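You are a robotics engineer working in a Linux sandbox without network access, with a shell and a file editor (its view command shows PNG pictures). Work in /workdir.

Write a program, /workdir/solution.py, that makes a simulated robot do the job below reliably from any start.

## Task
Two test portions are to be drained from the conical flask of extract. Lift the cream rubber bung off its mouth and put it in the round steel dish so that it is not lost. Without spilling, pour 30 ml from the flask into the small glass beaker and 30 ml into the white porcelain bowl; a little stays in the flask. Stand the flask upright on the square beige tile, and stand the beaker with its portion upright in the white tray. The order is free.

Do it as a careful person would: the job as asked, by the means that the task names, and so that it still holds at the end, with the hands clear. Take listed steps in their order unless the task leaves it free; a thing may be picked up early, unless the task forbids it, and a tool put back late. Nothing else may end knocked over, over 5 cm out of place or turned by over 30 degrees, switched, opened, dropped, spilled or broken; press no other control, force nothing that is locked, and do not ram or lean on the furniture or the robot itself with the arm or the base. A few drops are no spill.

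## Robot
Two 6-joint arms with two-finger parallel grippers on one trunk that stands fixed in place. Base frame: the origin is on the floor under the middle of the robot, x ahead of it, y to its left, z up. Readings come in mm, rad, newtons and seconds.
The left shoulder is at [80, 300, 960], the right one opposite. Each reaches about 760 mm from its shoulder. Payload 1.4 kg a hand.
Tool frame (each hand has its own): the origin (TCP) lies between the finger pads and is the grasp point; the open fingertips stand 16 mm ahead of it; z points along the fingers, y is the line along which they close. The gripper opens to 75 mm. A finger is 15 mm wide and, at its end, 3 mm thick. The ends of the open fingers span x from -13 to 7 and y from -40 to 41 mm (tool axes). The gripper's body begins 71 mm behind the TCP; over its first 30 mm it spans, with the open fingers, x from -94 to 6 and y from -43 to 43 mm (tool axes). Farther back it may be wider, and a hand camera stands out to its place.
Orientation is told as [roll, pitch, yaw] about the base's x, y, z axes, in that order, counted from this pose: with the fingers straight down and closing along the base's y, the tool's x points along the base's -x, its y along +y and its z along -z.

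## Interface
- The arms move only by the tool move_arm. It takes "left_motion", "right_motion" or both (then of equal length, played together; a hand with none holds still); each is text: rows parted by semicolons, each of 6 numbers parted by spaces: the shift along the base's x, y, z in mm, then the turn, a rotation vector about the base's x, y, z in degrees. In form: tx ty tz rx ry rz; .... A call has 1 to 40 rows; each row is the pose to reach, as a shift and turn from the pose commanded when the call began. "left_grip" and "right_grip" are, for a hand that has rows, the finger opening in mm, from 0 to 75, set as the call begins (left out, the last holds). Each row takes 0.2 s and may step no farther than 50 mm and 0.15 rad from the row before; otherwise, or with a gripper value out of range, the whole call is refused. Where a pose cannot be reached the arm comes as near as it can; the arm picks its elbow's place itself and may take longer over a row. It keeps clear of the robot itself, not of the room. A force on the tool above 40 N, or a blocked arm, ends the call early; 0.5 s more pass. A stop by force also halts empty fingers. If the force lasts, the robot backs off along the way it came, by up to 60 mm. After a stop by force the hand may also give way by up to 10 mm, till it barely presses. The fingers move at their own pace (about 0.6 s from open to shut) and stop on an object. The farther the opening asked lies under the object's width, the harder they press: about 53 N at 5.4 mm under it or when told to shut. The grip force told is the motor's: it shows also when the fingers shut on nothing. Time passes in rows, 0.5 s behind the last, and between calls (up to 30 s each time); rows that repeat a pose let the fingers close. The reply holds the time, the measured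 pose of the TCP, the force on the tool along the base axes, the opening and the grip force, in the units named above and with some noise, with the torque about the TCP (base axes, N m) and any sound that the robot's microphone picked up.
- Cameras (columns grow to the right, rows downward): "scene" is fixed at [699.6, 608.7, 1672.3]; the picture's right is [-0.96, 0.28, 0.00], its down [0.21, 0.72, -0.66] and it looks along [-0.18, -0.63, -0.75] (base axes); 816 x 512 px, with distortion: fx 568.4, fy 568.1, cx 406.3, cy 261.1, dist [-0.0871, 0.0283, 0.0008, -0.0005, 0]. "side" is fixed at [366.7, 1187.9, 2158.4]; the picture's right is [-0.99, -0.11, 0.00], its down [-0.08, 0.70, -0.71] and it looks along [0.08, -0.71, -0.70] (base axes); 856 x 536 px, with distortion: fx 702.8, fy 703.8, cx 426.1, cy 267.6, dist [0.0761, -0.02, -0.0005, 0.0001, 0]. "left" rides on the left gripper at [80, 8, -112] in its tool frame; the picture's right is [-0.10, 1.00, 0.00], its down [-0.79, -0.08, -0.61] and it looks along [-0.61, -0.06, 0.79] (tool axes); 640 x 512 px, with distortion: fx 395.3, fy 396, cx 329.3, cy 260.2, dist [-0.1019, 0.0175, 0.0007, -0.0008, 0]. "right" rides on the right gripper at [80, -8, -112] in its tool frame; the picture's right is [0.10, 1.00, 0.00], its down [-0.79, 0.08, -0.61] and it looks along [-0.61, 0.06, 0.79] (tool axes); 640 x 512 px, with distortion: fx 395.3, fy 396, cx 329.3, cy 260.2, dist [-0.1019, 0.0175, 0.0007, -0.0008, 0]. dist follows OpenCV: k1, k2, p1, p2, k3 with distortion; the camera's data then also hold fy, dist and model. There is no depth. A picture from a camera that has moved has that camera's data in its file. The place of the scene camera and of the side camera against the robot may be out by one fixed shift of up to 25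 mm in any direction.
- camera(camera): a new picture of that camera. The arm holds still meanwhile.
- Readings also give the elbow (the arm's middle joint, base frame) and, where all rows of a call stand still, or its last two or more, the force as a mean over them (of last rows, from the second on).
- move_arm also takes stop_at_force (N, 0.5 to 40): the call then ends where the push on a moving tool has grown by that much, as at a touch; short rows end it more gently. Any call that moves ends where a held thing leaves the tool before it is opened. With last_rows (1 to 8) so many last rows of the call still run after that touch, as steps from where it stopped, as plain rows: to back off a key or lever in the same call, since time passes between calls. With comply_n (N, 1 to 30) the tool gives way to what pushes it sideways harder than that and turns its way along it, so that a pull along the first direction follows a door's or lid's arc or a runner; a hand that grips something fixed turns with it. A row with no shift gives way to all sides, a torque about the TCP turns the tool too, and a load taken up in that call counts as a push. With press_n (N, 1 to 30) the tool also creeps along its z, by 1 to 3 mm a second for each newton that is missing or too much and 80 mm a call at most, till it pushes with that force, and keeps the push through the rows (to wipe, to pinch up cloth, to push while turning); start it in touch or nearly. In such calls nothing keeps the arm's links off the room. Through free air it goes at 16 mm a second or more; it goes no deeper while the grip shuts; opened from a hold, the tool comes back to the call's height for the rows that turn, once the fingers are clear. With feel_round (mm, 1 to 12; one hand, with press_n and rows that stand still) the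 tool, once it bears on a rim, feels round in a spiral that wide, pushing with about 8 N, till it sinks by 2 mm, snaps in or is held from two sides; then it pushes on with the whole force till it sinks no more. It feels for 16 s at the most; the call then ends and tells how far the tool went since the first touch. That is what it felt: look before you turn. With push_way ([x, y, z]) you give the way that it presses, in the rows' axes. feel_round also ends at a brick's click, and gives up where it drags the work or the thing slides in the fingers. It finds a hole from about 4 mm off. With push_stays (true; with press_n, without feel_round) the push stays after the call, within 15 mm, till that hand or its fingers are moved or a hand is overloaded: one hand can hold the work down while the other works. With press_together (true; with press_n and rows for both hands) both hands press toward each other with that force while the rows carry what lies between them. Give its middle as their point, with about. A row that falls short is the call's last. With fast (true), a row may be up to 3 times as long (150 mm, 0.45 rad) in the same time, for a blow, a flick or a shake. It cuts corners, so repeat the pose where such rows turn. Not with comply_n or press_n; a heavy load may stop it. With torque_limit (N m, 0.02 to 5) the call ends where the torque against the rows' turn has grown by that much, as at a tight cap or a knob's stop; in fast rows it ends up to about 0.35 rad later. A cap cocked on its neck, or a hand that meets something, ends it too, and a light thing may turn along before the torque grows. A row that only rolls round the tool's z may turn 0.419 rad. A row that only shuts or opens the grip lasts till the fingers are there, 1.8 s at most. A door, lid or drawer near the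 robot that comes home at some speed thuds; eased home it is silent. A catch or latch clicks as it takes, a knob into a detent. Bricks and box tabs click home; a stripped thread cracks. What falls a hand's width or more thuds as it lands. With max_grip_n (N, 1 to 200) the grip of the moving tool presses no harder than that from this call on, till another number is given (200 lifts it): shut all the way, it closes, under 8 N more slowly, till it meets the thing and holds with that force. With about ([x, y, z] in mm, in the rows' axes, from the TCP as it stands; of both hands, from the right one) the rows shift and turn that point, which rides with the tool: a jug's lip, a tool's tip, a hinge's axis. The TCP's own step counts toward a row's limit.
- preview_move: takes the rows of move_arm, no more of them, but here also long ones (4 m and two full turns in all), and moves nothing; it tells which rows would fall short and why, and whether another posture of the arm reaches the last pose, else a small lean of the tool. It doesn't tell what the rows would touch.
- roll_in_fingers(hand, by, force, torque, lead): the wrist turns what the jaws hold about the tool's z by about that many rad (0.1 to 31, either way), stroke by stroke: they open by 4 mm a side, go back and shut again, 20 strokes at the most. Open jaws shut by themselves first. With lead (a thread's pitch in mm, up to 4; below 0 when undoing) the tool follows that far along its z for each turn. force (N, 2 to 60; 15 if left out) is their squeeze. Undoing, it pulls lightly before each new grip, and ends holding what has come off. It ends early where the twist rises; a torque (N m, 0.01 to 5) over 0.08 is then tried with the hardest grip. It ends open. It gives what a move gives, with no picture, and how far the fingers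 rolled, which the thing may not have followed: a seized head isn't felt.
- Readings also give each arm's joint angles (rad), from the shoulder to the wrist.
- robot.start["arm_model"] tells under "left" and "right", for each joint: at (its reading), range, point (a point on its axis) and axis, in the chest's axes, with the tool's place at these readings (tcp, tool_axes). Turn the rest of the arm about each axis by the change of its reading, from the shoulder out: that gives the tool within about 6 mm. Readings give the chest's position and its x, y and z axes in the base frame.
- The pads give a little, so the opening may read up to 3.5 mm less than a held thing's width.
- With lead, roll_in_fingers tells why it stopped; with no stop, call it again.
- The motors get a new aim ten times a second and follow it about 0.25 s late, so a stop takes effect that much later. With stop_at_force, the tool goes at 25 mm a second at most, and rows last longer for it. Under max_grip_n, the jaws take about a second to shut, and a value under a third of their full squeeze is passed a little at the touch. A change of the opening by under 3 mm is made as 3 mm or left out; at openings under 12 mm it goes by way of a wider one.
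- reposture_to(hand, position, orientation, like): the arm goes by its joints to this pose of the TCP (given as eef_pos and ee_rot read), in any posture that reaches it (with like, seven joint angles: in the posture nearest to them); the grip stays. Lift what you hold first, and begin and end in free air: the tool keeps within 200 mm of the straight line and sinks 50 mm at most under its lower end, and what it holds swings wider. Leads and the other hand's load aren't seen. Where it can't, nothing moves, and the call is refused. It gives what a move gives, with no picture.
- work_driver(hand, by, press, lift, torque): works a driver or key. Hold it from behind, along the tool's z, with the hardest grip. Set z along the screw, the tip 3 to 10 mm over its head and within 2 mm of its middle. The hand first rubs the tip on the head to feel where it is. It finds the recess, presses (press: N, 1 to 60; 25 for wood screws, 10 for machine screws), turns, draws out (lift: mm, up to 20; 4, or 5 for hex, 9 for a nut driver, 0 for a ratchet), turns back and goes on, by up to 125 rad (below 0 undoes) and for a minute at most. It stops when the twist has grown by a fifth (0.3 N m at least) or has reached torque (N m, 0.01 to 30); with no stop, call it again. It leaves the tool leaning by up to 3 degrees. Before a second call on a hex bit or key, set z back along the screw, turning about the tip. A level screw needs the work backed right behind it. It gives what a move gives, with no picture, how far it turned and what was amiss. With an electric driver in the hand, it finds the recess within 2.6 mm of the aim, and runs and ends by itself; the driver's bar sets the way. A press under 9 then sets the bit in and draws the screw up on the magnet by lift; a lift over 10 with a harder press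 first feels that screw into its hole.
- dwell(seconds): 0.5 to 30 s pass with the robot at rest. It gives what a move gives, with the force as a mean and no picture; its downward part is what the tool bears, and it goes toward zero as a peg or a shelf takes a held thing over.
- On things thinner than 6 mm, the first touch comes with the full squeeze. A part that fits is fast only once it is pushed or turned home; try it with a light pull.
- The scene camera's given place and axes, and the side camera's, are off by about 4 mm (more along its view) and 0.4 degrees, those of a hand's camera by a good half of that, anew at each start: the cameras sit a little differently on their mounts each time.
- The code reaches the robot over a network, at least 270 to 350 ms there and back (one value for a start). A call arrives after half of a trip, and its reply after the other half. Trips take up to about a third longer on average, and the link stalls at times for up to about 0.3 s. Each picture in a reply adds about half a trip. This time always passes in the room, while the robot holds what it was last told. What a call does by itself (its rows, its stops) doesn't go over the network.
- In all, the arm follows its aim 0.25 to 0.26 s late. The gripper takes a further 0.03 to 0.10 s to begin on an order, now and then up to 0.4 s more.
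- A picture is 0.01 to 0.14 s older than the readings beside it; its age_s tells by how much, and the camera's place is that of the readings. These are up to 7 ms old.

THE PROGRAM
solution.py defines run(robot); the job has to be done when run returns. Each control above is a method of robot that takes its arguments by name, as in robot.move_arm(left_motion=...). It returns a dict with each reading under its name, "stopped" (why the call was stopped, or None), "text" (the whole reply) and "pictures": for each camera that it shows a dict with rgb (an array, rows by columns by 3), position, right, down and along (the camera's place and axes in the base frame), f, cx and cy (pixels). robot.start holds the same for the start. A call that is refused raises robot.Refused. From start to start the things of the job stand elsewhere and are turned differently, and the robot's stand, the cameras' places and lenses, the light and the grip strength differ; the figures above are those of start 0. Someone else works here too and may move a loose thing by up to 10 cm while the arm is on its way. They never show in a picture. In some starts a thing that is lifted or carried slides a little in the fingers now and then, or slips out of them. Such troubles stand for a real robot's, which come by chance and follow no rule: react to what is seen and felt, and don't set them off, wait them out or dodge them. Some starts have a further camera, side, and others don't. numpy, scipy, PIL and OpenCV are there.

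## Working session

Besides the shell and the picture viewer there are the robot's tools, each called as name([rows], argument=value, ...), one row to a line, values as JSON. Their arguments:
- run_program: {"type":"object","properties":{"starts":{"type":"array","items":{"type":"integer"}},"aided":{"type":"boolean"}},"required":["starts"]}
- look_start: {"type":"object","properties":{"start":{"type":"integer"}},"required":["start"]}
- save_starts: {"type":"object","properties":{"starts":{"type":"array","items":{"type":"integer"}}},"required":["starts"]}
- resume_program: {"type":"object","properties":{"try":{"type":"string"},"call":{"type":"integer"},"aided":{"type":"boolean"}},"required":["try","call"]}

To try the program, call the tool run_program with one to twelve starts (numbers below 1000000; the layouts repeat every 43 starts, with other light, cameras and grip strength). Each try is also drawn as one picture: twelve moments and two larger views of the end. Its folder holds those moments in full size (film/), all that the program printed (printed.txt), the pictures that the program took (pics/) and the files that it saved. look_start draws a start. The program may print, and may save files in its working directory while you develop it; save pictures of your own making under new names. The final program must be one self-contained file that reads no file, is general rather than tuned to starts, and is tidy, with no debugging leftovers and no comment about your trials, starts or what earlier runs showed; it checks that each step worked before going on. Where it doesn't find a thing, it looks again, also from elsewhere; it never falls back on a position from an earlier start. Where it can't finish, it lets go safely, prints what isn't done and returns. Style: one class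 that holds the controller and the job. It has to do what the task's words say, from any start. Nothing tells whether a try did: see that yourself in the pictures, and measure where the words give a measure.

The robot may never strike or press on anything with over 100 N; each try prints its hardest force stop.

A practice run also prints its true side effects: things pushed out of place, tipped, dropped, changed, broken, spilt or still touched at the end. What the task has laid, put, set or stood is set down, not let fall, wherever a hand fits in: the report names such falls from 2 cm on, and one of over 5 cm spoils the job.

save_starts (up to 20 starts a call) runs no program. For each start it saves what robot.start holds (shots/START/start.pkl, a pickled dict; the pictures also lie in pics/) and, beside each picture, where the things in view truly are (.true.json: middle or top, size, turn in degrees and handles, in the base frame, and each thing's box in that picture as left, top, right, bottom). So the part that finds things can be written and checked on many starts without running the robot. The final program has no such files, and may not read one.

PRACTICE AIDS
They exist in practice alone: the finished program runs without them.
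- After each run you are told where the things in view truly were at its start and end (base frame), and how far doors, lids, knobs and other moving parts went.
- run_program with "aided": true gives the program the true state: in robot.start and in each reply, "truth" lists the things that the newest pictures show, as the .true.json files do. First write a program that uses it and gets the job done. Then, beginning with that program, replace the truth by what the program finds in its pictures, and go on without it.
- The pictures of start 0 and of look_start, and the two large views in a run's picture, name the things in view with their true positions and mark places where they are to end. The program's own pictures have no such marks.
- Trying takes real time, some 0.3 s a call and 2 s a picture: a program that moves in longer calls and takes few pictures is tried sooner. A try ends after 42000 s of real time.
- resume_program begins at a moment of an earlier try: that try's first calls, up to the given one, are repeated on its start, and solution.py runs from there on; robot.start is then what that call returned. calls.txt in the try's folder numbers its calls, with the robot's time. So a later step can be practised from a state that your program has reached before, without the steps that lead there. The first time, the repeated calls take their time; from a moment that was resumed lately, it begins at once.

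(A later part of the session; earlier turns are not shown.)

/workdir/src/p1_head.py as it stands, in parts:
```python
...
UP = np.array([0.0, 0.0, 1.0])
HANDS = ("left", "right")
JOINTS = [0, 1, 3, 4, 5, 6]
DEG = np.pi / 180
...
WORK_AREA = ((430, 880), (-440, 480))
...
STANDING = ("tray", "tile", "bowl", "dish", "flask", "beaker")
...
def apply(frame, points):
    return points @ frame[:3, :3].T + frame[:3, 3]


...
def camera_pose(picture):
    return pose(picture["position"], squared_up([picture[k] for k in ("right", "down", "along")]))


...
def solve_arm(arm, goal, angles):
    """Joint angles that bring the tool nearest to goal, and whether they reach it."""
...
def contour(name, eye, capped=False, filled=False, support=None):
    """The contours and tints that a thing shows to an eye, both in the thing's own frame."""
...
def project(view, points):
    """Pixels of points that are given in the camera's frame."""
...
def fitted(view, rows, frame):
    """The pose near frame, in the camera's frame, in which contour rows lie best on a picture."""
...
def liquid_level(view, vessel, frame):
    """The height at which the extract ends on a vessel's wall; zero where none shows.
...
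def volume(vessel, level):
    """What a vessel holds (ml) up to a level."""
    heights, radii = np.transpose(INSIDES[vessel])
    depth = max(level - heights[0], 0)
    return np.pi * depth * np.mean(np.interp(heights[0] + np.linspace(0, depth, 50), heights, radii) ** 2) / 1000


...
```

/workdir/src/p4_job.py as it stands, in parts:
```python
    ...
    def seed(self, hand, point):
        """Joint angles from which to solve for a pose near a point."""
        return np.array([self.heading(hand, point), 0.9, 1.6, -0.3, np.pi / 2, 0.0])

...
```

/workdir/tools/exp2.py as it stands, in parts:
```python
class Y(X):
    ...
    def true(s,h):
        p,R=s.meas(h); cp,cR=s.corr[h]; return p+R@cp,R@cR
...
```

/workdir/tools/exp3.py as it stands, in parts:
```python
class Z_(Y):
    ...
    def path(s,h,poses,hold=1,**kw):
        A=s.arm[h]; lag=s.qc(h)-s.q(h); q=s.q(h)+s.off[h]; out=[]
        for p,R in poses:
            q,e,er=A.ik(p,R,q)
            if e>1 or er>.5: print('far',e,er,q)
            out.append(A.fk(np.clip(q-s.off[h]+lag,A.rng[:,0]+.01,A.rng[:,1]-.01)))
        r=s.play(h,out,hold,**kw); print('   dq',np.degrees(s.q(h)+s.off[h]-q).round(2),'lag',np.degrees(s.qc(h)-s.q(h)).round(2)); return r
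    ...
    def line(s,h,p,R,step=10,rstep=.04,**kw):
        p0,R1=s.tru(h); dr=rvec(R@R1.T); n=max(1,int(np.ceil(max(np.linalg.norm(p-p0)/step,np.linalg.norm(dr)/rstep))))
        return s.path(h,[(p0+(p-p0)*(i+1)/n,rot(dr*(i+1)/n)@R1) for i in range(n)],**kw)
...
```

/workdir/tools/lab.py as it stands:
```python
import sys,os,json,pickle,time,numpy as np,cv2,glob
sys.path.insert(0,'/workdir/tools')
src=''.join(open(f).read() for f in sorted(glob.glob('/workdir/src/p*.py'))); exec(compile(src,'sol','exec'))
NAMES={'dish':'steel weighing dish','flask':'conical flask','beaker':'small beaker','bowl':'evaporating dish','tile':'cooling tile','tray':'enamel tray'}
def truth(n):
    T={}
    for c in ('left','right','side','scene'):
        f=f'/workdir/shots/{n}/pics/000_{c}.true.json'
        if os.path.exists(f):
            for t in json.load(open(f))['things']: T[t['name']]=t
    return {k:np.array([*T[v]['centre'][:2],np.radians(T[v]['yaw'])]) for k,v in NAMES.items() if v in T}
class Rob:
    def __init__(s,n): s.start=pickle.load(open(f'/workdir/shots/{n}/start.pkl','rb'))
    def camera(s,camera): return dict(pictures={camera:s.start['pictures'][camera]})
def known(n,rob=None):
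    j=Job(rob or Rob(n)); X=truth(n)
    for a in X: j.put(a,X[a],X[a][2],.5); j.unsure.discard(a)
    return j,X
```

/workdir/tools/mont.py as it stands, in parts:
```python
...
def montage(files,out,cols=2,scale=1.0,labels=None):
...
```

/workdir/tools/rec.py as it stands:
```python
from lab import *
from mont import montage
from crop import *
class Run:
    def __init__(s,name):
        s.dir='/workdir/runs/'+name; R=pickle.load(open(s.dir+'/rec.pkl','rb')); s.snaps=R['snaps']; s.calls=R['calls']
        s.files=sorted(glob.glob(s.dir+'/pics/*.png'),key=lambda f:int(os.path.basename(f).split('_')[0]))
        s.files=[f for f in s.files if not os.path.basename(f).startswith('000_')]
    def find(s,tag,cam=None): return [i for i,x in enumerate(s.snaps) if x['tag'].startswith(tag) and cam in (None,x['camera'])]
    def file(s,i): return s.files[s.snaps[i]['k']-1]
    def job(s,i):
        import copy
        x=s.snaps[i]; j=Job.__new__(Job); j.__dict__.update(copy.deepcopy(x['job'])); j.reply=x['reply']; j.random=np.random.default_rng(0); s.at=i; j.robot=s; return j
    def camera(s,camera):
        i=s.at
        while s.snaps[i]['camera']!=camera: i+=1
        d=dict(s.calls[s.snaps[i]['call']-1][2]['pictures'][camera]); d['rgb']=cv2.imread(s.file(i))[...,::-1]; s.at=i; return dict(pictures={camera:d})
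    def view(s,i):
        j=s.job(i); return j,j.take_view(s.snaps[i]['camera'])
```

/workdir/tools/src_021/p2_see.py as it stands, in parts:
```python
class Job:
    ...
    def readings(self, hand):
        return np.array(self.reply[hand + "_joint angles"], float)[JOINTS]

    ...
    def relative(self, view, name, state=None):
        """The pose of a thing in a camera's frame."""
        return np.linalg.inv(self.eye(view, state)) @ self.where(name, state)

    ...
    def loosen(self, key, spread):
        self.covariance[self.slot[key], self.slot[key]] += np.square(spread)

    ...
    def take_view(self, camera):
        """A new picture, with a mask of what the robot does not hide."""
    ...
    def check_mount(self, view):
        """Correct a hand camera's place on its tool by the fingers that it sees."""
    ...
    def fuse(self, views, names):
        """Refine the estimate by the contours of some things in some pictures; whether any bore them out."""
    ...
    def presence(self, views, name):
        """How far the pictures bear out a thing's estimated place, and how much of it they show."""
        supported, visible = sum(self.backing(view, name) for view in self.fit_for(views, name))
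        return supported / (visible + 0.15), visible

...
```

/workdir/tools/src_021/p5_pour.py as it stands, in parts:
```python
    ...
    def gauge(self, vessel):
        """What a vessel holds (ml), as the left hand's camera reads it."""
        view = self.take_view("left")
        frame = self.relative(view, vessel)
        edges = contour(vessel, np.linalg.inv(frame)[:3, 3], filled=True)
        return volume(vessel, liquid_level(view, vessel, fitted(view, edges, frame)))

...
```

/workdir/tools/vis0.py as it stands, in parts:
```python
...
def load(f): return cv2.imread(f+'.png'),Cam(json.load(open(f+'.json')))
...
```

```bash
cd /workdir; ls runs | grep 021; ls runs/021_start29086; cat runs/021_start29086/printed.txt; awk '{printf "%s:%s:%s ", $1,$2,$4} END{print ""}' runs/021_start29086/calls.txt | fold -w 200 | head -40; ls runs/021_start29086/pics | head -12; cat runs/021_start29086/pics/010_*.json
```

```text
021_start17827
021_start25651
021_start28217
021_start29086
021_start37760
021_start40
021_start41
021_start42
021_start43503
021_start45618
021_start69404
021_start80133
calls.txt
film
film.png
pics
printed.txt
solution.py
not done: the beaker holds 36 ml
1:3.6:move_arm 2:7.3:move_arm 3:7.7:camera 4:8.2:camera 5:8.9:camera 6:9.5:camera 7:17.5:move_arm 8:17.9:camera 9:18.5:camera 10:19.1:camera 11:22.8:move_arm 12:23.1:camera 13:23.7:camera 14:24.3:came
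ra 15:27.9:move_arm 16:28.2:camera 17:28.8:camera 18:29.4:camera 19:32.3:move_arm 20:32.7:camera 21:33.3:camera 22:33.9:camera 23:39.3:move_arm 24:41.0:move_arm 25:44.5:move_arm 26:44.8:camera 27:45.4
:camera 28:46.0:camera 29:52.6:move_arm 30:53.0:camera 31:53.5:camera 32:54.1:camera 33:54.7:camera 34:58.2:move_arm 35:58.6:camera 36:59.2:camera 37:59.8:camera 38:62.2:move_arm 39:65.3:move_arm 40:6
7.0:move_arm 41:70.7:move_arm 42:72.4:move_arm 43:75.3:move_arm 44:75.7:camera 45:76.2:camera 46:76.9:camera 47:81.7:move_arm 48:82.0:camera 49:82.6:camera 50:83.2:camera 51:87.3:move_arm 52:87.7:came
ra 53:88.2:camera 54:88.8:camera 55:92.4:move_arm 56:92.7:camera 57:93.3:camera 58:93.9:camera 59:96.8:move_arm 60:97.2:camera 61:97.8:camera 62:98.3:camera 63:101.2:move_arm 64:102.8:move_arm 65:106.
1:move_arm 66:106.4:camera 67:107.0:camera 68:107.6:camera 69:113.4:move_arm 70:113.8:camera 71:114.3:camera 72:114.9:camera 73:115.5:camera 74:120.4:move_arm 75:120.8:camera 76:121.3:camera 77:122.0:
camera 78:122.5:camera 79:128.7:move_arm 80:129.1:camera 81:129.7:camera 82:130.3:camera 83:130.9:camera 84:135.3:move_arm 85:135.6:camera 86:136.2:camera 87:136.8:camera 88:137.4:camera 89:141.7:move
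_arm 90:142.0:camera 91:142.6:camera 92:143.2:camera 93:144.9:move_arm 94:145.2:camera 95:145.8:camera 96:146.4:camera 97:148.1:move_arm 98:148.4:camera 99:149.0:camera 100:149.5:camera 101:151.2:move
_arm 102:151.6:camera 103:152.2:camera 104:152.8:camera 105:154.4:move_arm 106:154.8:camera 107:155.4:camera 108:156.0:camera 109:157.6:move_arm 110:158.0:camera 111:158.6:camera 112:159.2:camera 113:
160.8:move_arm 114:161.2:camera 115:164.9:move_arm 116:170.5:move_arm 117:174.3:dwell 118:174.7:camera 119:175.2:camera 120:175.8:camera 121:181.9:move_arm 122:182.3:camera 123:182.9:camera 124:183.5:
camera 125:184.1:camera 126:188.7:move_arm 127:189.0:camera 128:189.7:camera 129:190.3:camera 130:190.8:camera 131:194.8:move_arm 132:195.2:camera 133:195.8:camera 134:196.3:camera 135:198.0:move_arm 
136:198.4:camera 137:199.0:camera 138:202.7:move_arm 139:208.2:move_arm 140:212.1:dwell 141:212.4:camera 142:213.0:camera 143:213.6:camera 144:219.7:move_arm 145:220.1:camera 146:220.7:camera 147:221.
2:camera 148:221.8:camera 149:226.2:move_arm 150:226.6:camera 151:227.2:camera 152:227.8:camera 153:228.4:camera 154:232.4:move_arm 155:232.8:camera 156:233.3:camera 157:237.1:move_arm 158:242.6:move_
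arm 159:246.5:dwell 160:246.8:camera 161:247.4:camera 162:248.0:camera 163:254.1:move_arm 164:254.4:camera 165:255.0:camera 166:255.6:camera 167:256.1:camera 168:260.7:move_arm 169:261.1:camera 170:26
1.7:camera 171:262.3:camera 172:262.8:camera 173:266.9:move_arm 174:267.2:camera 175:270.9:move_arm 176:276.2:move_arm 177:280.1:dwell 178:280.4:camera 179:281.0:camera 180:281.6:camera 181:286.1:move
_arm 182:292.0:move_arm 183:292.3:camera 184:292.9:camera 185:293.5:camera 186:294.1:camera 187:299.1:move_arm 188:299.5:camera 189:300.1:camera 190:300.6:camera 191:301.2:camera 192:307.8:move_arm 19
3:308.2:camera 194:308.7:camera 195:309.3:camera 196:309.8:camera 197:314.3:move_arm 198:314.6:camera 199:315.2:camera 200:315.8:camera 201:316.3:camera 202:320.6:move_arm 203:321.0:camera 204:321.5:c
amera 205:322.1:camera 206:323.8:move_arm 207:324.2:camera 208:324.8:camera 209:325.4:camera 210:327.1:move_arm 211:327.5:camera 212:328.1:camera 213:328.7:camera 214:330.4:move_arm 215:330.7:camera 2
16:334.4:move_arm 217:340.2:move_arm 218:344.1:dwell 219:344.4:camera 220:345.0:camera 221:345.6:camera 222:350.1:move_arm 223:356.6:move_arm 224:357.0:camera 225:357.6:camera 226:358.1:camera 227:358
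.7:camera 228:363.2:move_arm 229:363.6:camera 230:364.1:camera 231:364.7:camera 232:367.0:move_arm 233:370.1:move_arm 234:371.8:move_arm 235:375.5:move_arm 236:378.5:move_arm 237:378.9:camera 238:379.
5:camera 239:380.1:camera 240:384.7:move_arm 241:388.2:move_arm 242:388.6:camera 243:389.2:camera 244:389.7:camera 245:393.1:move_arm 246:393.5:camera 247:394.0:camera 248:394.6:camera 249:398.6:move_
arm 250:398.9:camera 251:399.5:camera 252:400.1:camera 253:403.3:move_arm 254:403.6:camera 255:404.2:camera 256:404.8:camera 257:408.6:move_arm 258:410.3:move_arm 259:413.8:move_arm 260:414.2:camera 2
61:414.8:camera 262:415.4:camera 263:420.7:move_arm 264:421.1:camera 265:421.7:camera 266:422.3:camera 267:422.9:camera 268:426.9:move_arm 269:427.3:camera 270:427.9:camera 271:428.4:camera 272:430.8:
move_arm 273:434.4:move_arm 274:436.9:move_arm 275:437.3:camera 276:437.9:camera 277:438.5:camera 278:443.6:move_arm 
000_left.json
000_left.png
000_right.json
000_right.png
000_scene.json
000_scene.png
000_side.json
000_side.png
004_scene.json
004_scene.png
005_side.json
005_side.png
{"position": [131.7, 437.6, 1706.5], "right": [-0.7133, -0.7008, 0.0], "down": [-0.5173, 0.5265, -0.6747], "along": [0.4728, -0.4813, -0.7381], "f": 637.6, "cx": 406.3, "cy": 261.1, "fy": 637.3, "dist": [-0.0871, 0.0283, 0.0008, -0.0005, 0], "model": "radial", "age_s": 0.052}
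```

```bash
cd /workdir; cat tools/dev.py tools/dog.py tools/fin.sh tools/sum.sh; cat tools/crop.py tools/mont.py
```

```text
# ======================= development harness
import json,pickle,time,copy,traceback,os
NAMES={'dish':'steel weighing dish','flask':'conical flask','beaker':'small beaker','bowl':'evaporating dish','tile':'cooling tile','tray':'enamel tray','bung':'rubber bung'}
class Rec:
    def __init__(s,robot):
        s.r=robot; s.start=robot.start; s.Refused=getattr(robot,'Refused',Exception); s.calls=[]; s.npic=0; s.truth={}; s.t=0; s.note(s.start)
        if len(s.start.get('pictures',{}))<3: s.start=pickle.load(open('/workdir/shots/0/start.pkl','rb'))
    def note(s,r):
        for t in r.get('truth') or []: s.truth[t['name']]=t
        s.t=r.get('t',s.t)
    def __getattr__(s,name):
        f=getattr(s.r,name)
        def g(**k):
            if len(s.calls)>1500: raise SystemExit('too many calls')
            r=f(**k); s.note(r); s.npic+=name=='camera'
            s.calls.append((name,k,{a:({c:{x:y for x,y in p.items() if x!='rgb'} for c,p in b.items()} if a=='pictures' else b) for a,b in r.items()},time.time())); return r
        return g
def layout(robot):
    T={t['name']:t for t in robot.start.get('truth') or []}
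    for n in range(40):
        for t in json.load(open(f'/workdir/shots/{n}/pics/000_scene.true.json'))['things']:
            if t['name']=='conical flask' and 'conical flask' in T and np.linalg.norm(np.subtract(t['centre'],T[t['name']]['centre']))<2: return n
class Dev(Job):
    def __init__(s,robot):
        Job.__init__(s,robot); s.snaps=[]; s.logf=open('log.txt','w'); s.t0=time.time(); s.depth=0; s.tag=''
    def log(s,*a):
        print('%4d %6.1f #%d p%d'%(time.time()-s.t0,s.robot.t,len(s.robot.calls),s.robot.npic),' '*s.depth,*a,file=s.logf,flush=True)
    def take_view(s,camera):
        v=Job.take_view(s,camera)
        s.snaps.append(dict(k=s.robot.npic,call=len(s.robot.calls),camera=camera,tag=s.tag,t=s.robot.t,truth=copy.deepcopy(s.robot.truth),
            job=copy.deepcopy({k:x for k,x in s.__dict__.items() if k not in('robot','snaps','logf','reply','random') and not callable(x)}),reply={k:x for k,x in s.reply.items() if k!='pictures'}))
        return v
    def errors(s):
        out=''
        for n in s.anchor:
            t=s.robot.truth.get(NAMES[n])
            if t:
                F=s.where(n); c=apply(F,UP*BULK[n][-1][1]/2); out+=' %s%s'%(n[:2]+n[-1],(c-t['centre']).round().astype(int).tolist())
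                if s.holder(n): out+=' tilt %.1f/%s'%(np.degrees(np.arccos(F[2,2])),t.get('tilt'))
        return out.replace(', ',',')
    def look(s,*h):
        V=Job.look(s,*h); held=[(x,a) for x,a in s.arms.items() if a.held]
        s.log('look',''.join(x[0] for x in h),s.errors(),'|',' '.join('%s %.2f'%(n[:2]+n[-1],s.presence(V,n)[0]) for n in s.anchor),*['slip %.1f'%slippage(a.grip,s.in_hand(a.held)) for x,a in held]); return V
    def gauge(s,v):
        t=s.tilt()/DEG if s.holder('flask') else 0; s.tag='gauge %s %.1f'%(v,t); k=len(s.snaps)
        try: r=super().gauge(v)
        finally: s.tag=''
        x=''; T=s.robot.truth.get(NAMES['flask']); V=s.robot.truth.get(NAMES[v])
        if T and V and t>60:
            F=s.where('flask'); d=F[:3,2]*[1,1,0]; d/=np.linalg.norm(d); m=np.subtract(T['centre'],V['centre'])+69*F[:3,2]; x='lip %d %d %d'%(m@d,np.cross(d,m)[2],m[2]-16.5-BULK[v][0][1]/2)
        s.log('GAUGE',v,'%.1f/%s'%(t,T and T.get('tilt')),'%.1f'%r,'est %.1f'%s.portions[v],'snap',k,x); return r
    def attempt(s,step):
        def g():
            try: step()
            except InterruptedError as e: s.log('TROUBLE',e); raise
        Job.attempt(g)
    def send(s,hand,aims,**o):
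        r=Job.send(s,hand,aims,**o)
        if not r: s.log('SHORT',s.reply['stopped'],[k for k in s.reply if 'reach' in k])
        return r
    def save(s): pickle.dump(dict(snaps=s.snaps,calls=s.robot.calls),open('rec.pkl','wb'))
def traced(cls,names):
    for nm in names:
        def mk(nm,f):
            def g(s,*a,**k):
                s.depth+=1
                try: r=f(s,*a,**k)
                finally: s.depth-=1
                x=''
                if a and isinstance(a[0],str) and a[0] in HANDS:
                    T=s.tool(a[0]); x='%s dip %.0f w %.1f'%(T[:3,3].round().astype(int).tolist(),-np.degrees(np.arcsin(T[2,2])),s.opening(a[0]))
                    if len(a)>1 and np.shape(a[1])==(4,4): e=gap(a[1],T); x+=' err %s %.1f'%(e[:3].round(1).tolist(),np.degrees(np.linalg.norm(e[3:])))
                if nm=='take_position' and r: x=str(r)[9:].replace('np.float64','').split('path')[0]
                s.log(nm,*[y for y in a if isinstance(y,str)],'->',round(float(r),1) if isinstance(r,(float,np.floating)) else r if isinstance(r,(bool,np.bool_,type(None))) else '.',x); return r
            return g
        if hasattr(cls,nm): setattr(cls,nm,mk(nm,getattr(cls,nm)))
traced(Dev,['travel','straight','settle','reach_for','grip','pick','stand','lower','set_down','locate','look_again','stow_bung','tip','arrange','shift_thing','survey','pour','take_position','carry'])
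def main(robot):
    job=(WRAP(Dev) if 'WRAP' in globals() else Dev)(Rec(robot))
    try: script(job)
    except Exception: job.log(traceback.format_exc()); print(traceback.format_exc()[-600:])
    finally: job.log('end'); job.save()
def run(robot):
    import signal,threading,os,sys
    def boom(*a): raise RuntimeError('watchdog')
    try: signal.signal(signal.SIGALRM,boom); signal.alarm(LIMIT)
    except Exception as e: print('no alarm',e)
    t=threading.Timer(LIMIT+60,lambda:os._exit(1)); t.daemon=True; t.start()
    try: main(robot)
    finally: t.cancel()
cd /workdir; (cat src/p*.py; printf '\n\ndef run(robot):\n    Job(robot).work()\n') > solution.py
cd /workdir
for d in runs/$1_*; do echo "== ${d#runs/} $(head -1 $d/log.txt | awk '{print $5,$6}') real $(tail -1 $d/log.txt | awk '{print $1}')"
grep -E 'GAUGE|TROUBLE|SHORT|locate|look_again|CORRUPT|shift_thing|Traceback|set_down|(reach_for|stand|lower|pour) .*False' $d/log.txt | awk '$5=="GAUGE" {split($7,a,"/"); if (a[1]<20) {if (n++%3==1) printf "%s@%s lip %s est %s REST %s; ", $6, t, l, e, $8} else {t=$7; e=$10; l=$14","$15","$16}; next} {printf "%s %s %s %s %s %s; ",$4,$5,$6,$7,$8,$9} END {print ""}'; done
import cv2,numpy as np
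def crop(f,x0,y0,x1,y1,sc,flip=True,gamma=1.0):
    im=cv2.imread(f) if isinstance(f,str) else f
    c=cv2.resize(im[y0:y1,x0:x1],None,fx=sc,fy=sc,interpolation=cv2.INTER_CUBIC)
    if gamma!=1: c=(255*(c/255.)**gamma).astype(np.uint8)
    return c[::-1,::-1].copy() if flip else c
def hcat(ims):
    h=max(i.shape[0] for i in ims); return np.hstack([np.pad(i,((0,h-i.shape[0]),(0,4),(0,0))) for i in ims])
def vcat(ims):
    w=max(i.shape[1] for i in ims); return np.vstack([np.pad(i,((0,4),(0,w-i.shape[1]),(0,0))) for i in ims])
import sys,cv2,numpy as np
def montage(files,out,cols=2,scale=1.0,labels=None):
    ims=[cv2.imread(f) if isinstance(f,str) else f for f in files]
    ims=[cv2.resize(i,None,fx=scale,fy=scale,interpolation=cv2.INTER_AREA if scale<1 else cv2.INTER_CUBIC) for i in ims]
    h=max(i.shape[0] for i in ims); w=max(i.shape[1] for i in ims)
    rows=(len(ims)+cols-1)//cols
    M=np.zeros((rows*h,cols*w,3),np.uint8)
    for k,i in enumerate(ims):
        i=i.copy()
        lab=labels[k] if labels else (files[k][-32:] if isinstance(files[k],str) else str(k))
        cv2.putText(i,lab,(3,12),0,0.42,(0,255,255),1)
        M[k//cols*h:k//cols*h+i.shape[0],k%cols*w:k%cols*w+i.shape[1]]=i
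    cv2.imwrite(out,M)
if __name__=='__main__':
    montage(sys.argv[4:],sys.argv[1],int(sys.argv[2]),float(sys.argv[3]))
```

```bash
cd /workdir; cat > tools/cl.py <<'E'
from lab import *
from mont import montage
from crop import *
class Clean:
    def __init__(s,run,n):
        s.n=n; s.dir=f'/workdir/runs/{run}_start{n}'; s.start=Rob(n).start
        s.calls=[l.split() for l in open(s.dir+'/calls.txt') if l.split() and l.split()[0].isdigit()]
        F=sorted(glob.glob(s.dir+'/pics/*.png'),key=lambda f:int(os.path.basename(f).split('_')[0])); F=[f for f in F if not os.path.basename(f).startswith('000_')]
        C=[int(c[0]) for c in s.calls if c[3]=='camera']; assert len(C)==len(F),(len(C),len(F)); s.file=dict(zip(C,F))
        s.rests=[int(c[0]) for c in s.calls if c[3]=='dwell']
    def pic(s,k):
        d=json.load(open(s.file[k][:-3]+'json')); d['rgb']=cv2.imread(s.file[k])[...,::-1]; return d
    def cam(s,k): return s.file[k].split('_')[-1][:-4]
    def camera(s,camera): return dict(pictures={camera:s.cur})
    def job(s):
        j,X=known(s.n,s); j.reply=dict(j.reply)
        for k in sorted(s.file)[:4]:
            if s.cam(k) not in j.cast:
                v=s.view(j,k)
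                if v.camera in HANDS: j.check_mount(v)
                j.fuse([v],STANDING)
        return j
    def view(s,j,k):
        s.cur=s.pic(k); c=s.cam(k)
        if c in HANDS:
            a=j.arms[c]; T=camera_pose(s.cur)@np.linalg.inv(a.told_mount); q0=j.readings(c); q,ok=solve_arm(a,T,j.seed(c,T[:3,3]))
            r=np.zeros(7); r[JOINTS]=q; j.reply[c+'_joint angles']=r; j.loosen(c+' joints',0.5*DEG*np.sqrt(np.linalg.norm(q-q0))); j.loosen(c,np.array([1,1,1,0,0,0])*np.sqrt(np.linalg.norm(q-q0)))
        return j.take_view(c)
E
cat > tools/c1.py <<'E'
from cl import *
run=sys.argv[1]; ims=[];labs=[]
for n in map(int,sys.argv[2:]):
    R=Clean(run,n); j=R.job()
    for r in R.rests:
        out=[]
        for k in (r+1,r+2,r+3):
            v=R.view(j,k)
            if k==r+1:
                ves=min(('beaker','bowl'),key=lambda x:abs(np.arctan2(*j.relative(v,x)[[0,2],3]))+abs(np.arctan2(*j.relative(v,x)[[1,2],3])+.0)*0)
                j.portions['beaker']=30; j.fuse([v],['tray','tile','bowl','dish','beaker'])
                ves=min(('beaker','bowl'),key=lambda x:np.linalg.norm(project(v,apply(j.relative(v,x),UP*17))-[340,125]))
            fr=j.relative(v,ves); f=fitted(v,contour(ves,np.linalg.inv(fr)[:3,3],filled=True),fr); L=liquid_level(v,ves,f); out.append(round(volume(ves,L),1))
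        p=project(v,apply(f,UP*30)).astype(int); e=np.linalg.inv(f)[:3,3]
        print(n,r,ves,out,'px',p,'dist %.0f elev %.0f'%(np.linalg.norm(e),np.degrees(np.arctan2(e[2]-17,np.hypot(*e[:2])))),flush=True)
        im=cv2.getRectSubPix(v.rgb[...,::-1].copy(),(150,150),(float(p[0]),float(p[1])))[::-1,::-1]; ims.append(im.copy()); labs.append(f'{n} #{r} {ves} {np.median(out)}')
montage(ims,'/workdir/view/a.png',4,2.1,labs)
E
export OMP_NUM_THREADS=1 OPENBLAS_NUM_THREADS=1; cd tools; time python c1.py 021 29086 69404 42 28217
```

```text
29086 117 beaker [np.float64(26.4), np.float64(26.3), np.float64(26.3)] px [347 137] dist 356 elev 39
29086 140 beaker [np.float64(26.4), np.float64(26.5), np.float64(26.4)] px [346 137] dist 356 elev 39
29086 159 beaker [np.float64(26.9), np.float64(26.3), np.float64(26.4)] px [346 137] dist 356 elev 39
29086 177 beaker [np.float64(35.6), np.float64(36.1), np.float64(36.5)] px [346 137] dist 356 elev 39
29086 218 bowl [np.float64(29.6), np.float64(29.6), np.float64(29.5)] px [346 141] dist 363 elev 47
69404 163 beaker [np.float64(25.9), np.float64(25.9), np.float64(25.9)] px [340 141] dist 311 elev 39
69404 259 bowl [np.float64(31.8), np.float64(31.7), np.float64(31.7)] px [335 141] dist 367 elev 47
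42 117 beaker [np.float64(31.0), np.float64(31.1), np.float64(31.3)] px [341 138] dist 359 elev 39
42 158 bowl [np.float64(34.0), np.float64(33.9), np.float64(33.9)] px [343 141] dist 314 elev 48
28217 126 beaker [np.float64(26.7), np.float64(30.1), np.float64(26.7)] px [342 146] dist 359 elev 38
28217 171 bowl [np.float64(31.1), np.float64(31.2), np.float64(31.2)] px [346 147] dist 312 elev 36
real	0m7.235s
user	0m6.487s
sys	0m0.314s
```

View /workdir/view/a.png

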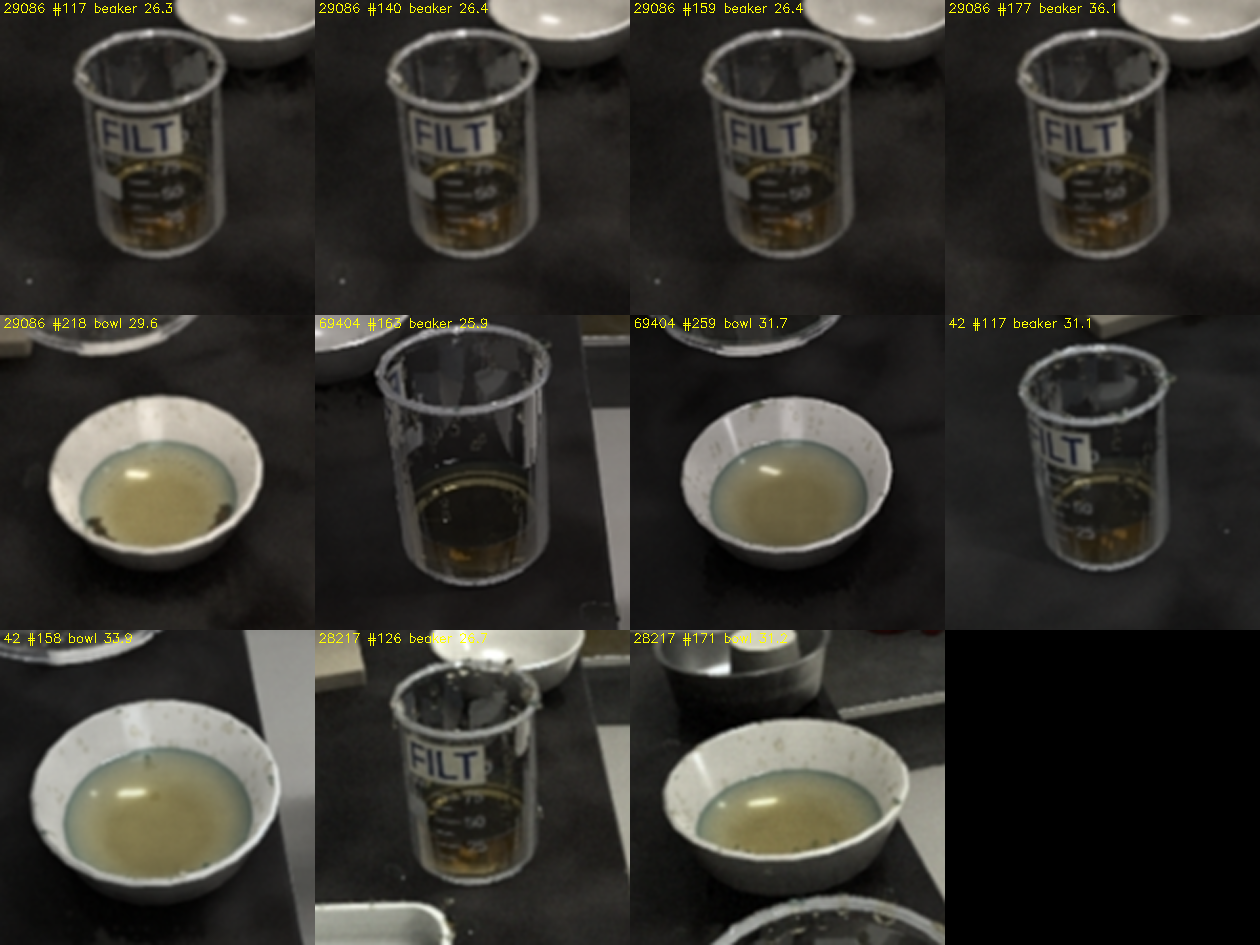

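```bash
cd /workdir; cat > tools/c2.py <<'E'
from cl import *
def unroll(v,f,ves='beaker',r=24,span=(-180,180),hs=(0,40)):
    eye=np.linalg.inv(f)[:3,3]; turns=np.linspace(*span,int((span[1]-span[0])*1.6))*DEG; b=np.arctan2(eye[1],eye[0])+turns; h=np.arange(hs[1],hs[0],-0.2)
    wall=np.stack(np.broadcast_arrays(r*np.cos(b),r*np.sin(b),h[:,None]),-1); px=project(v,apply(f,wall))
    im=cv2.remap(v.rgb[...,::-1].copy(),px.astype(np.float32),None,cv2.INTER_CUBIC); im=(255*(im/255.)**.65).astype(np.uint8)
    for ml in (20,25,30,35,40):
        y=int((hs[1]-(3+ml/1.8096))/.2)
        for x in range(0,im.shape[1],48): cv2.line(im,(x,y),(x+(6 if ml==30 else 2),y),(0,255,0) if ml==30 else (255,0,255),1)
    return im
if __name__=='__main__':
  ims=[];labs=[]
  for n,ks in ((29086,(118,141,160,178)),(69404,(164,)),(42,(118,)),(28217,(127,)),(43503,None),(37760,None),(40,None)):
    R=Clean('021',n); j=R.job()
    for k in ks or [R.rests[0]+1]:
        v=R.view(j,k); j.portions['beaker']=30; j.fuse([v],['tray','tile','bowl','dish','beaker']); ves='beaker'
        fr=j.relative(v,ves); f=fitted(v,contour(ves,np.linalg.inv(fr)[:3,3],filled=True),fr); L=liquid_level(v,ves,f)
        ims.append(unroll(v,f,span=(-90,270))); labs.append(f'{n} {k} {volume(ves,L):.1f}')
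  montage(ims,'/workdir/view/a.png',2,1.0,labs)
E
export OMP_NUM_THREADS=1 OPENBLAS_NUM_THREADS=1; cd tools; time python c2.py
```

```text
real	0m8.389s
user	0m8.096s
sys	0m0.178s
```

View /workdir/view/a.png

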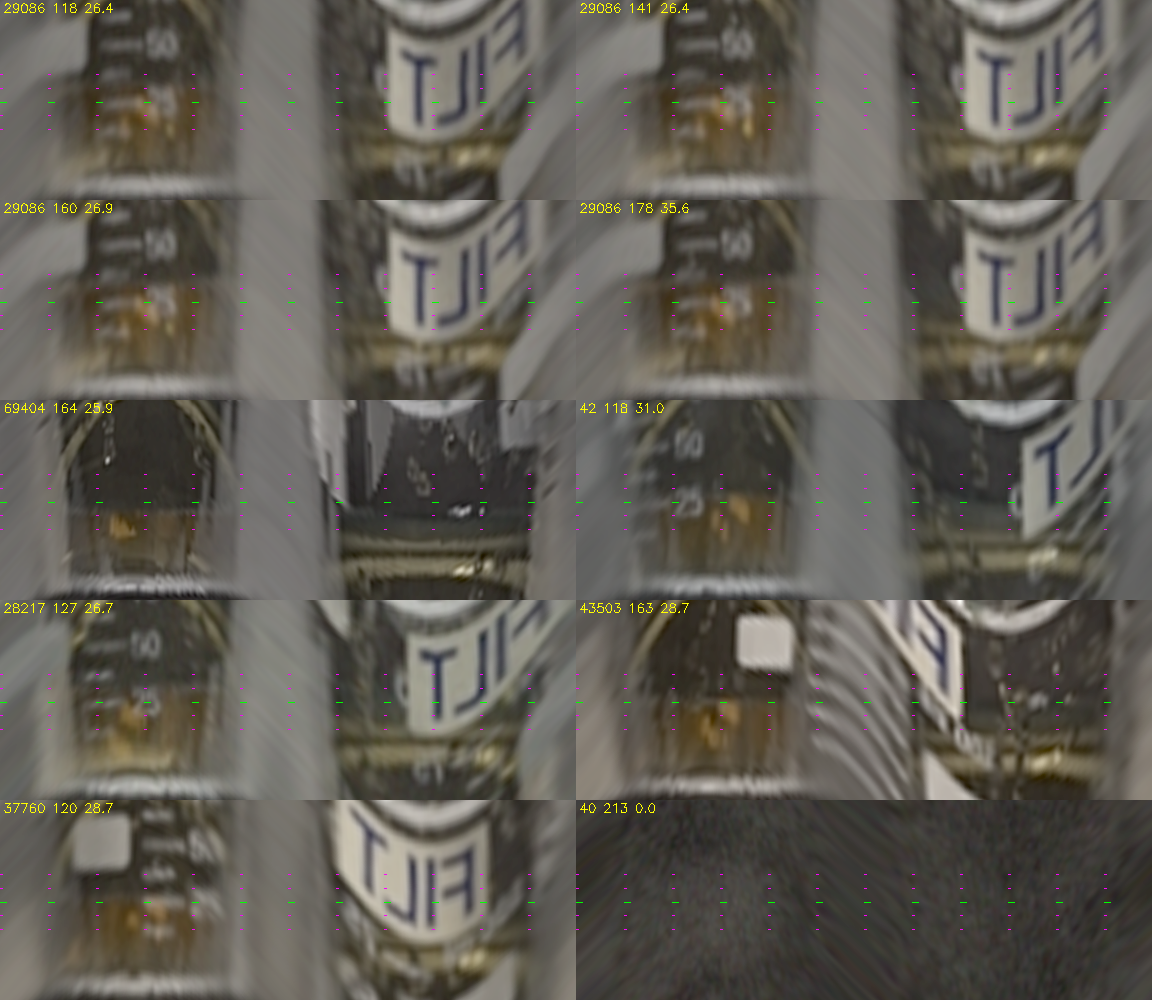

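```bash
cd /workdir; cat tools/x_pour1.py | head -60; echo ----; cat tools/x_pour2.py | head -60; ls runs | sed 's/_start.*//' | uniq -c | tr '\n' ' '; grep -il "spil" -r runs --include=*.txt | head; python - <<'E'
import json
for t in json.load(open('/workdir/shots/0/pics/000_scene.true.json'))['things']: print(t)
E
```

```text
VAR={0:((60,),None,200,'beaker'),18:((50,),None,200,'bowl'),20:((70,),None,200,'beaker'),34:((60,),(97,5,22),200,'beaker'),15:((-55,-68,60),None,200,'bowl'),24:((60,),None,22,'bowl')}
def script(j):
    global POUR_SIDES
    n=layout(j.robot); sides,hold,force,first=VAR.get(n,VAR[0]); POUR_SIDES=sides+(50,70); GRASPS['flask'].force=force
    if hold: GRASPS['flask'].holds=(hold,)+GRASPS['flask'].holds
    j.log('layout',n); j.survey(); j.look()
    assert j.pick('right','bung') and j.stow_bung('right'); j.look('right')
    assert j.pick('right','flask',j.pours_with)
    for v,tilts in zip((first,'bowl' if first=='beaker' else 'beaker'),(np.arange(85,91.6,1),np.arange(90.5,98.6,1))):
        p=j.plan_pour('right',v,j.in_hand('flask')); j.log('plan',v,p)
        assert j.travel('right',j.pour_pose(v,p,0))
        c=j.spot(v)+UP*15; path=j.solve_all('right',[j.pour_pose(v,p,t*DEG) for t in (0,30,60,85,100)])
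        for dist,el,turn in ((300,50 if v=='bowl' else 32,0),(340,45 if v=='bowl' else 30,0),(400,40,0)):
            if j.travel('left',j.vantage('left',c,dist,el*DEG,turn*DEG),margin=25) and j.room('right',path,list(BULK)+['bench'])>20: break
        j.look(*HANDS); j.tag='empty '+v
        assert j.tip('right',v,p,0,68*DEG,18); j.look(*HANDS)
        last=(tilts[0]-4)*DEG; assert j.tip('right',v,p,68*DEG,last,10); j.look(*HANDS); j.settle('right',j.pour_pose(v,p,last))
        for t in tilts*DEG:
            j.follow('right',j.solve_all('right',[j.pour_pose(v,p,x) for x in np.linspace(last,t,3)[1:]]),rest=0); last=t; j.tag='pour %s %.1f'%(v,t/DEG)
            for cam in HANDS: j.take_view(cam)
            j.log(j.tag,j.errors(),(gap(j.pour_pose(v,p,t),j.tool('right'))[:3]).round(1))
        j.tag='end '+v
        for cam in HANDS: j.take_view(cam)
        j.tip('right',v,p,last,70*DEG,14); j.tag='back '+v
        for cam in HANDS: j.take_view(cam)
        j.tip('right',v,p,70*DEG,0,20); j.tag='up '+v; j.look(*HANDS); j.travel('left',j.rest_pose('left')); j.tag=''
    assert j.stand('right','flask','tile',lambda:j.spots_on('tile','flask'))
    j.tag='rest'
    j.inspect('right',j.spot('flask')+UP*15); j.inspect('right',j.spot('bowl')); j.travel('right',j.rest_pose('right'))
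    for v,el in (('bowl',60),('bowl',35),('beaker',22),('beaker',50)):
        j.travel('left',j.vantage('left',j.spot(v)+UP*15,240,el*DEG)); j.look('left')
    j.tag=''
    assert j.pick('left','beaker',j.fits_tray) and j.stand('left','beaker','tray',lambda:j.spots_on('tray','beaker'))
    j.inspect('left',j.spot('beaker')+UP*15); j.travel('left',j.rest_pose('left'))
----
VAR={18:(60,105,12,'bowl',0),1:(60,80,200,'bowl',0),3:(75,80,20,'beaker',0),27:(35,105,200,'bowl',0),20:(50,105,200,'beaker',0),0:(60,105,200,'beaker',1),15:(60,92,25,'bowl',0),29:(45,120,15,'beaker',0)}
def script(j):
    global POUR_SIDES
    n=layout(j.robot); side,z,force,v,fast=VAR[n]; POUR_SIDES=(side,); GRASPS['flask'].force=force
    GRASPS['flask'].holds=tuple((z,5 if z>90 else 2,d) for d in (18,26,34,42))
    j.log('layout',n); j.survey(); j.look()
    assert j.pick('right','bung') and j.stow_bung('right'); j.look('right')
    assert j.pick('right','flask',lambda g:j.plan_pour('right',v,g) is not None)
    p=j.plan_pour('right',v,j.in_hand('flask')); j.log('plan',v,p)
    assert j.travel('right',j.pour_pose(v,p,0)); j.watch(v,p)
    j.tag='empty '+v; j.look(*HANDS)
    assert j.tip('right',v,p,0,68*DEG,18); j.look(*HANDS)
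    last=80*DEG; assert j.tip('right',v,p,68*DEG,last,10); j.look(*HANDS)
    for t in np.array([97,97,97] if fast else [87,89,90.5,92,93,94,95,95])*DEG:
        j.follow('right',j.solve_all('right',[j.pour_pose(v,p,x) for x in np.linspace(last,t,max(3,int((t-last)/DEG/3)))[1:]]),rest=0); last=t; j.tag='pour %s %.1f'%(v,t/DEG)
        for cam in HANDS: j.take_view(cam)
        j.log(j.tag,j.errors(),(gap(j.pour_pose(v,p,t),j.tool('right'))[:3]).round(1))
    j.tip('right',v,p,last,70*DEG,18); j.tag='back '+v
    for cam in HANDS: j.take_view(cam)
    j.tip('right',v,p,70*DEG,0,24); j.tag='up '+v; j.look(*HANDS); j.travel('left',j.rest_pose('left')); j.tag=''
    assert j.stand('right','flask','tile',lambda:j.spots_on('tile','flask'))
    j.tag='rest'
    j.inspect('right',j.spot('flask')+UP*15); j.inspect('right',j.spot(v)); j.travel('right',j.rest_pose('right'))
    for el in (55,35) if v=='bowl' else (12,30):
        any(j.travel('left',j.vantage('left',j.spot(v)+UP*15,d,el*DEG)) for d in (240,300,360)); j.look('left')
      1 003       1 004       1 005       1 006       1 007       6 008       6 009       6 010       8 011      12 012       1 013       1 014      10 015      12 016      12 017       1 018      12 019       7 020      12 021 {'name': 'rubber bung', 'centre': [719.0, -63.0, 939.0], 'size': [38.0, 38.0, 26.0], 'yaw': -20.0, 'tilt': 0, 'foot_top_z': [926.0, 952.0], 'box': [276, 243, 299, 269]}
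{'name': 'steel weighing dish', 'centre': [492.0, -269.0, 805.0], 'size': [83.0, 85.0, 34.0], 'yaw': 89.0, 'tilt': 0, 'foot_top_z': [788.0, 822.0], 'box': [367, 188, 406, 221]}
{'name': 'conical flask', 'centre': [720.0, -63.0, 857.0], 'size': [81.0, 83.0, 138.0], 'yaw': -20.0, 'tilt': 0, 'foot_top_z': [788.0, 926.0], 'box': [276, 255, 321, 324]}
{'name': 'small beaker', 'centre': [580.0, 75.0, 824.0], 'size': [56.0, 53.0, 72.0], 'yaw': -83.0, 'tilt': 0, 'foot_top_z': [788.0, 860.0], 'box': [371, 314, 405, 362]}
{'name': 'evaporating dish', 'centre': [509.0, -52.0, 805.0], 'size': [84.0, 84.0, 33.0], 'yaw': -70.0, 'tilt': 0, 'foot_top_z': [788.0, 821.0], 'box': [386, 261, 429, 298]}
{'name': 'cooling tile', 'centre': [693.0, -253.0, 794.0], 'size': [150.0, 150.0, 12.0], 'yaw': -158.0, 'tilt': 0, 'foot_top_z': [788.0, 800.0], 'box': [250, 198, 347, 273]}
{'name': 'enamel tray', 'centre': [714.0, 233.0, 799.0], 'size': [260.0, 180.0, 22.0], 'yaw': -174.0, 'tilt': 0, 'foot_top_z': [788.0, 810.0], 'box': [239, 373, 428, 524]}
{'name': 'moisture analyser power switch', 'centre': [676.0, 390.0, 833.0], 'moves': 'turns', 'axis': [0.0, 1.0, 0.0], 'pivot': [680.0, 390.0, 834.0], 'now': -0.0, 'shut_open': [0.0, 24.0], 'box': [377, 527, 383, 533]}
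{'name': 'moisture analyser stop key', 'centre': [697.0, 395.0, 865.0], 'moves': 'slides', 'axis': [0.0, 0.0, -1.0], 'now': -0.0, 'shut_open': [0.0, 3.0], 'box': [357, 526, 368, 532]}
{'name': 'moisture analyser start key', 'centre': [720.0, 395.0, 865.0], 'moves': 'slides', 'axis': [0.0, 0.0, -1.0], 'now': -0.0, 'shut_open': [0.0, 3.0]}
{'name': 'weighing left drawer', 'centre': [625.0, 327.0, 576.0], 'handles': [[432.0, 328.0, 598.0]], 'moves': 'slides', 'axis': [-1.0, 0.0, 0.0], 'now': 0.0, 'shut_open': [0.0, 360.0]}
```

```bash
cd /workdir; for d in runs/*; do [ -f $d/log.txt ] && echo -n "${d#runs/}:$(grep -c 'GAUGE beaker' $d/log.txt) "; done; echo; du -sh runs; df -h /workdir | tail -1
```

```text
010_start0:0 010_start15:0 010_start18:0 010_start20:0 010_start24:0 010_start34:0 011_start0:0 011_start1:0 011_start15:0 011_start18:0 011_start20:0 011_start27:0 011_start29:0 011_start3:0 012_start0:14 012_start1:12 012_start12:6 012_start13:12 012_start15:13 012_start18:13 012_start24:11 012_start25:8 012_start27:7 012_start31:0 012_start5:12 012_start8:6 014_start15:1 015_start0:20 015_start13:0 015_start15:17 015_start20:14 015_start24:0 015_start27:0 015_start31:19 015_start5:1 015_start6:16 015_start8:10 016_start45:0 016_start47:22 016_start48:39 016_start50:19 016_start52:0 016_start53:16 016_start54:19 016_start57:19 016_start59:24 016_start62:0 016_start66:16 016_start77:0 017_start55:19 017_start56:17 017_start64:19 017_start68:0 017_start69:22 017_start71:0 017_start73:18 017_start74:19 017_start76:30 017_start78:19 017_start81:16 017_start88:25 018_start0:0 019_start111:0 019_start44:21 019_start51:22 019_start61:0 019_start64:0 019_start65:19 019_start68:0 019_start71:19 019_start73:0 019_start74:19 019_start76:22 019_start80:19 020_start116:0 020_start142:16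 020_start154:19 020_start197:18 020_start87:0 020_start98:22 020_start99:18 
7.3G	runs
/dev/vda        252G  9.1G   73G  12% /
```

```bash
cd /workdir; cat > tools/c3.py <<'E'
from cl import *
from rec import Run
D=[]
def add(name,j,v,ves,rest,tag):
    fr=j.relative(v,ves); f=fitted(v,contour(ves,np.linalg.inv(fr)[:3,3],filled=True),fr)
    D.append(dict(name=name,ves=ves,rest=rest,tag=tag,file=v.file,frame=f,prior=fr,cast=j.cast['left'],focal=v.focal,centre=v.centre,distortion=v.distortion,old=volume(ves,liquid_level(v,ves,f))))
for d in sorted(glob.glob('/workdir/runs/0[12]*')):
    name=os.path.basename(d)
    if name[:3]<'012' or not os.path.exists(d+'/rec.pkl'): continue
    R=Run(name)
    for i in R.find('gauge','left'):
        try:
            j,v=R.view(i); v.file=R.file(i); t=R.snaps[i]['tag'].split(); add(name,j,v,t[1],float(t[2])<20,'%d %s'%(i,t[2]))
        except Exception as e: print(name,i,repr(e)); break
for n in (40,41,42,43503,29086,37760,80133,17827,45618,28217,25651,69404):
    R=Clean('021',n); j=R.job()
    for r in R.rests:
        ks=[k for k in range(r-60,r) if k in R.file]; ks=ks[max(i for i,k in enumerate(ks) if R.cam(k)!='left')+1:]
        v=R.view(j,r+1); j.portions['beaker']=30; j.fuse([v],['tray','tile','bowl','dish'])
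        if j.presence([v],'beaker')[0]<.3: j.unsure.add('flask'); print(n,'refind',j.find([v],'beaker',WORK_AREA,.3))
        j.fuse([v],['beaker'])
        ves=min(('beaker','bowl'),key=lambda x:np.linalg.norm(project(v,apply(j.relative(v,x),UP*17))-[340,125]))
        for k in ks+[r+1,r+2,r+3]:
            v=R.view(j,k); v.file=R.file[k]; add('021_start%d'%n,j,v,ves,k>r,str(k))
pickle.dump(D,open('/workdir/view/gauge.pkl','wb')); print(len(D),sum(d['rest'] and d['ves']=='beaker' for d in D))
E
export OMP_NUM_THREADS=1 OPENBLAS_NUM_THREADS=1; cd tools; time python c3.py
```

```text
Traceback (most recent call last):
  File "/workdir/tools/c3.py", line 10, in <module>
    R=Run(name)
  File "/workdir/tools/rec.py", line 6, in __init__
    s.dir='/workdir/runs/'+name; R=pickle.load(open(s.dir+'/rec.pkl','rb')); s.snaps=R['snaps']; s.calls=R['calls']
                                   ~~~~~~~~~~~^^^^^^^^^^^^^^^^^^^^^^^^^^^^^
EOFError: Ran out of input

real	0m20.457s
user	0m18.557s
sys	0m0.832s
```

```bash
cd /workdir/tools; sed -i "s/    R=Run(name)/    try: R=Run(name)\n    except Exception: continue/" c3.py; export OMP_NUM_THREADS=1 OPENBLAS_NUM_THREADS=1; time python c3.py
cat > g0.py <<'E'
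from lab import *
from mont import montage
D=pickle.load(open('/workdir/view/gauge.pkl','rb'))
def mkview(d):
    rgb=np.ascontiguousarray(cv2.imread(d['file'])[...,::-1]); grey=cv2.cvtColor(rgb,cv2.COLOR_RGB2GRAY).astype(np.float32)
    v=SimpleNamespace(rgb=rgb,grey=cv2.GaussianBlur(grey,(0,0),.7),shade=np.log(grey+15),focal=d['focal'],centre=d['centre'],distortion=d['distortion'],clear=np.ones_like(grey),cast=d['cast'])
    r,g,b=cv2.split(np.log(cv2.GaussianBlur(rgb.astype(np.float32),(0,0),1)+15)); v.yellowness=(r+g)/2-b-d['cast']; v.brightness=g-np.percentile(g,97); return v
def wallpx(v,f,turns,h,r=24):
    eye=np.linalg.inv(f)[:3,3]; b=np.arctan2(eye[1],eye[0])+turns
    return project(v,apply(f,np.stack(np.broadcast_arrays(r*np.cos(b),r*np.sin(b),h[:,None]),-1)))
def patch(d,v,marks):
    px=wallpx(v,d['frame'],np.linspace(-55,55,150)*DEG,np.arange(33,0,-.2))
    im=cv2.remap(v.rgb[...,::-1].copy(),px.astype(np.float32),None,cv2.INTER_CUBIC); im=(255*(im/255.)**.65).astype(np.uint8)
    for k,(ml,c) in enumerate(marks):
        y=int((33-(3+ml/1.8096))/.2); cv2.line(im,(8*k,y),(8*k+10,y),c,1); cv2.line(im,(139-8*k,y),(149-8*k,y),c,1)
    return im
E
cat > g1.py <<'E'
from g0 import *
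B=[d for d in D if d['ves']=='beaker' and d['rest']]; seen={}
for d in B: seen[d['name']]=d
ims=[patch(d,mkview(d),[(d['old'],(0,255,0))]) for d in seen.values()]
montage(ims,'/workdir/view/a.png',9,1,['%s %.1f'%(d['name'].replace('_start',' ')[1:],d['old']) for d in seen.values()])
E
python g1.py
```

```text
40 refind True
41 refind False
80133 refind True
17827 refind True
69404 refind True
2024 210
real	1m39.896s
user	1m34.148s
sys	0m2.870s
```

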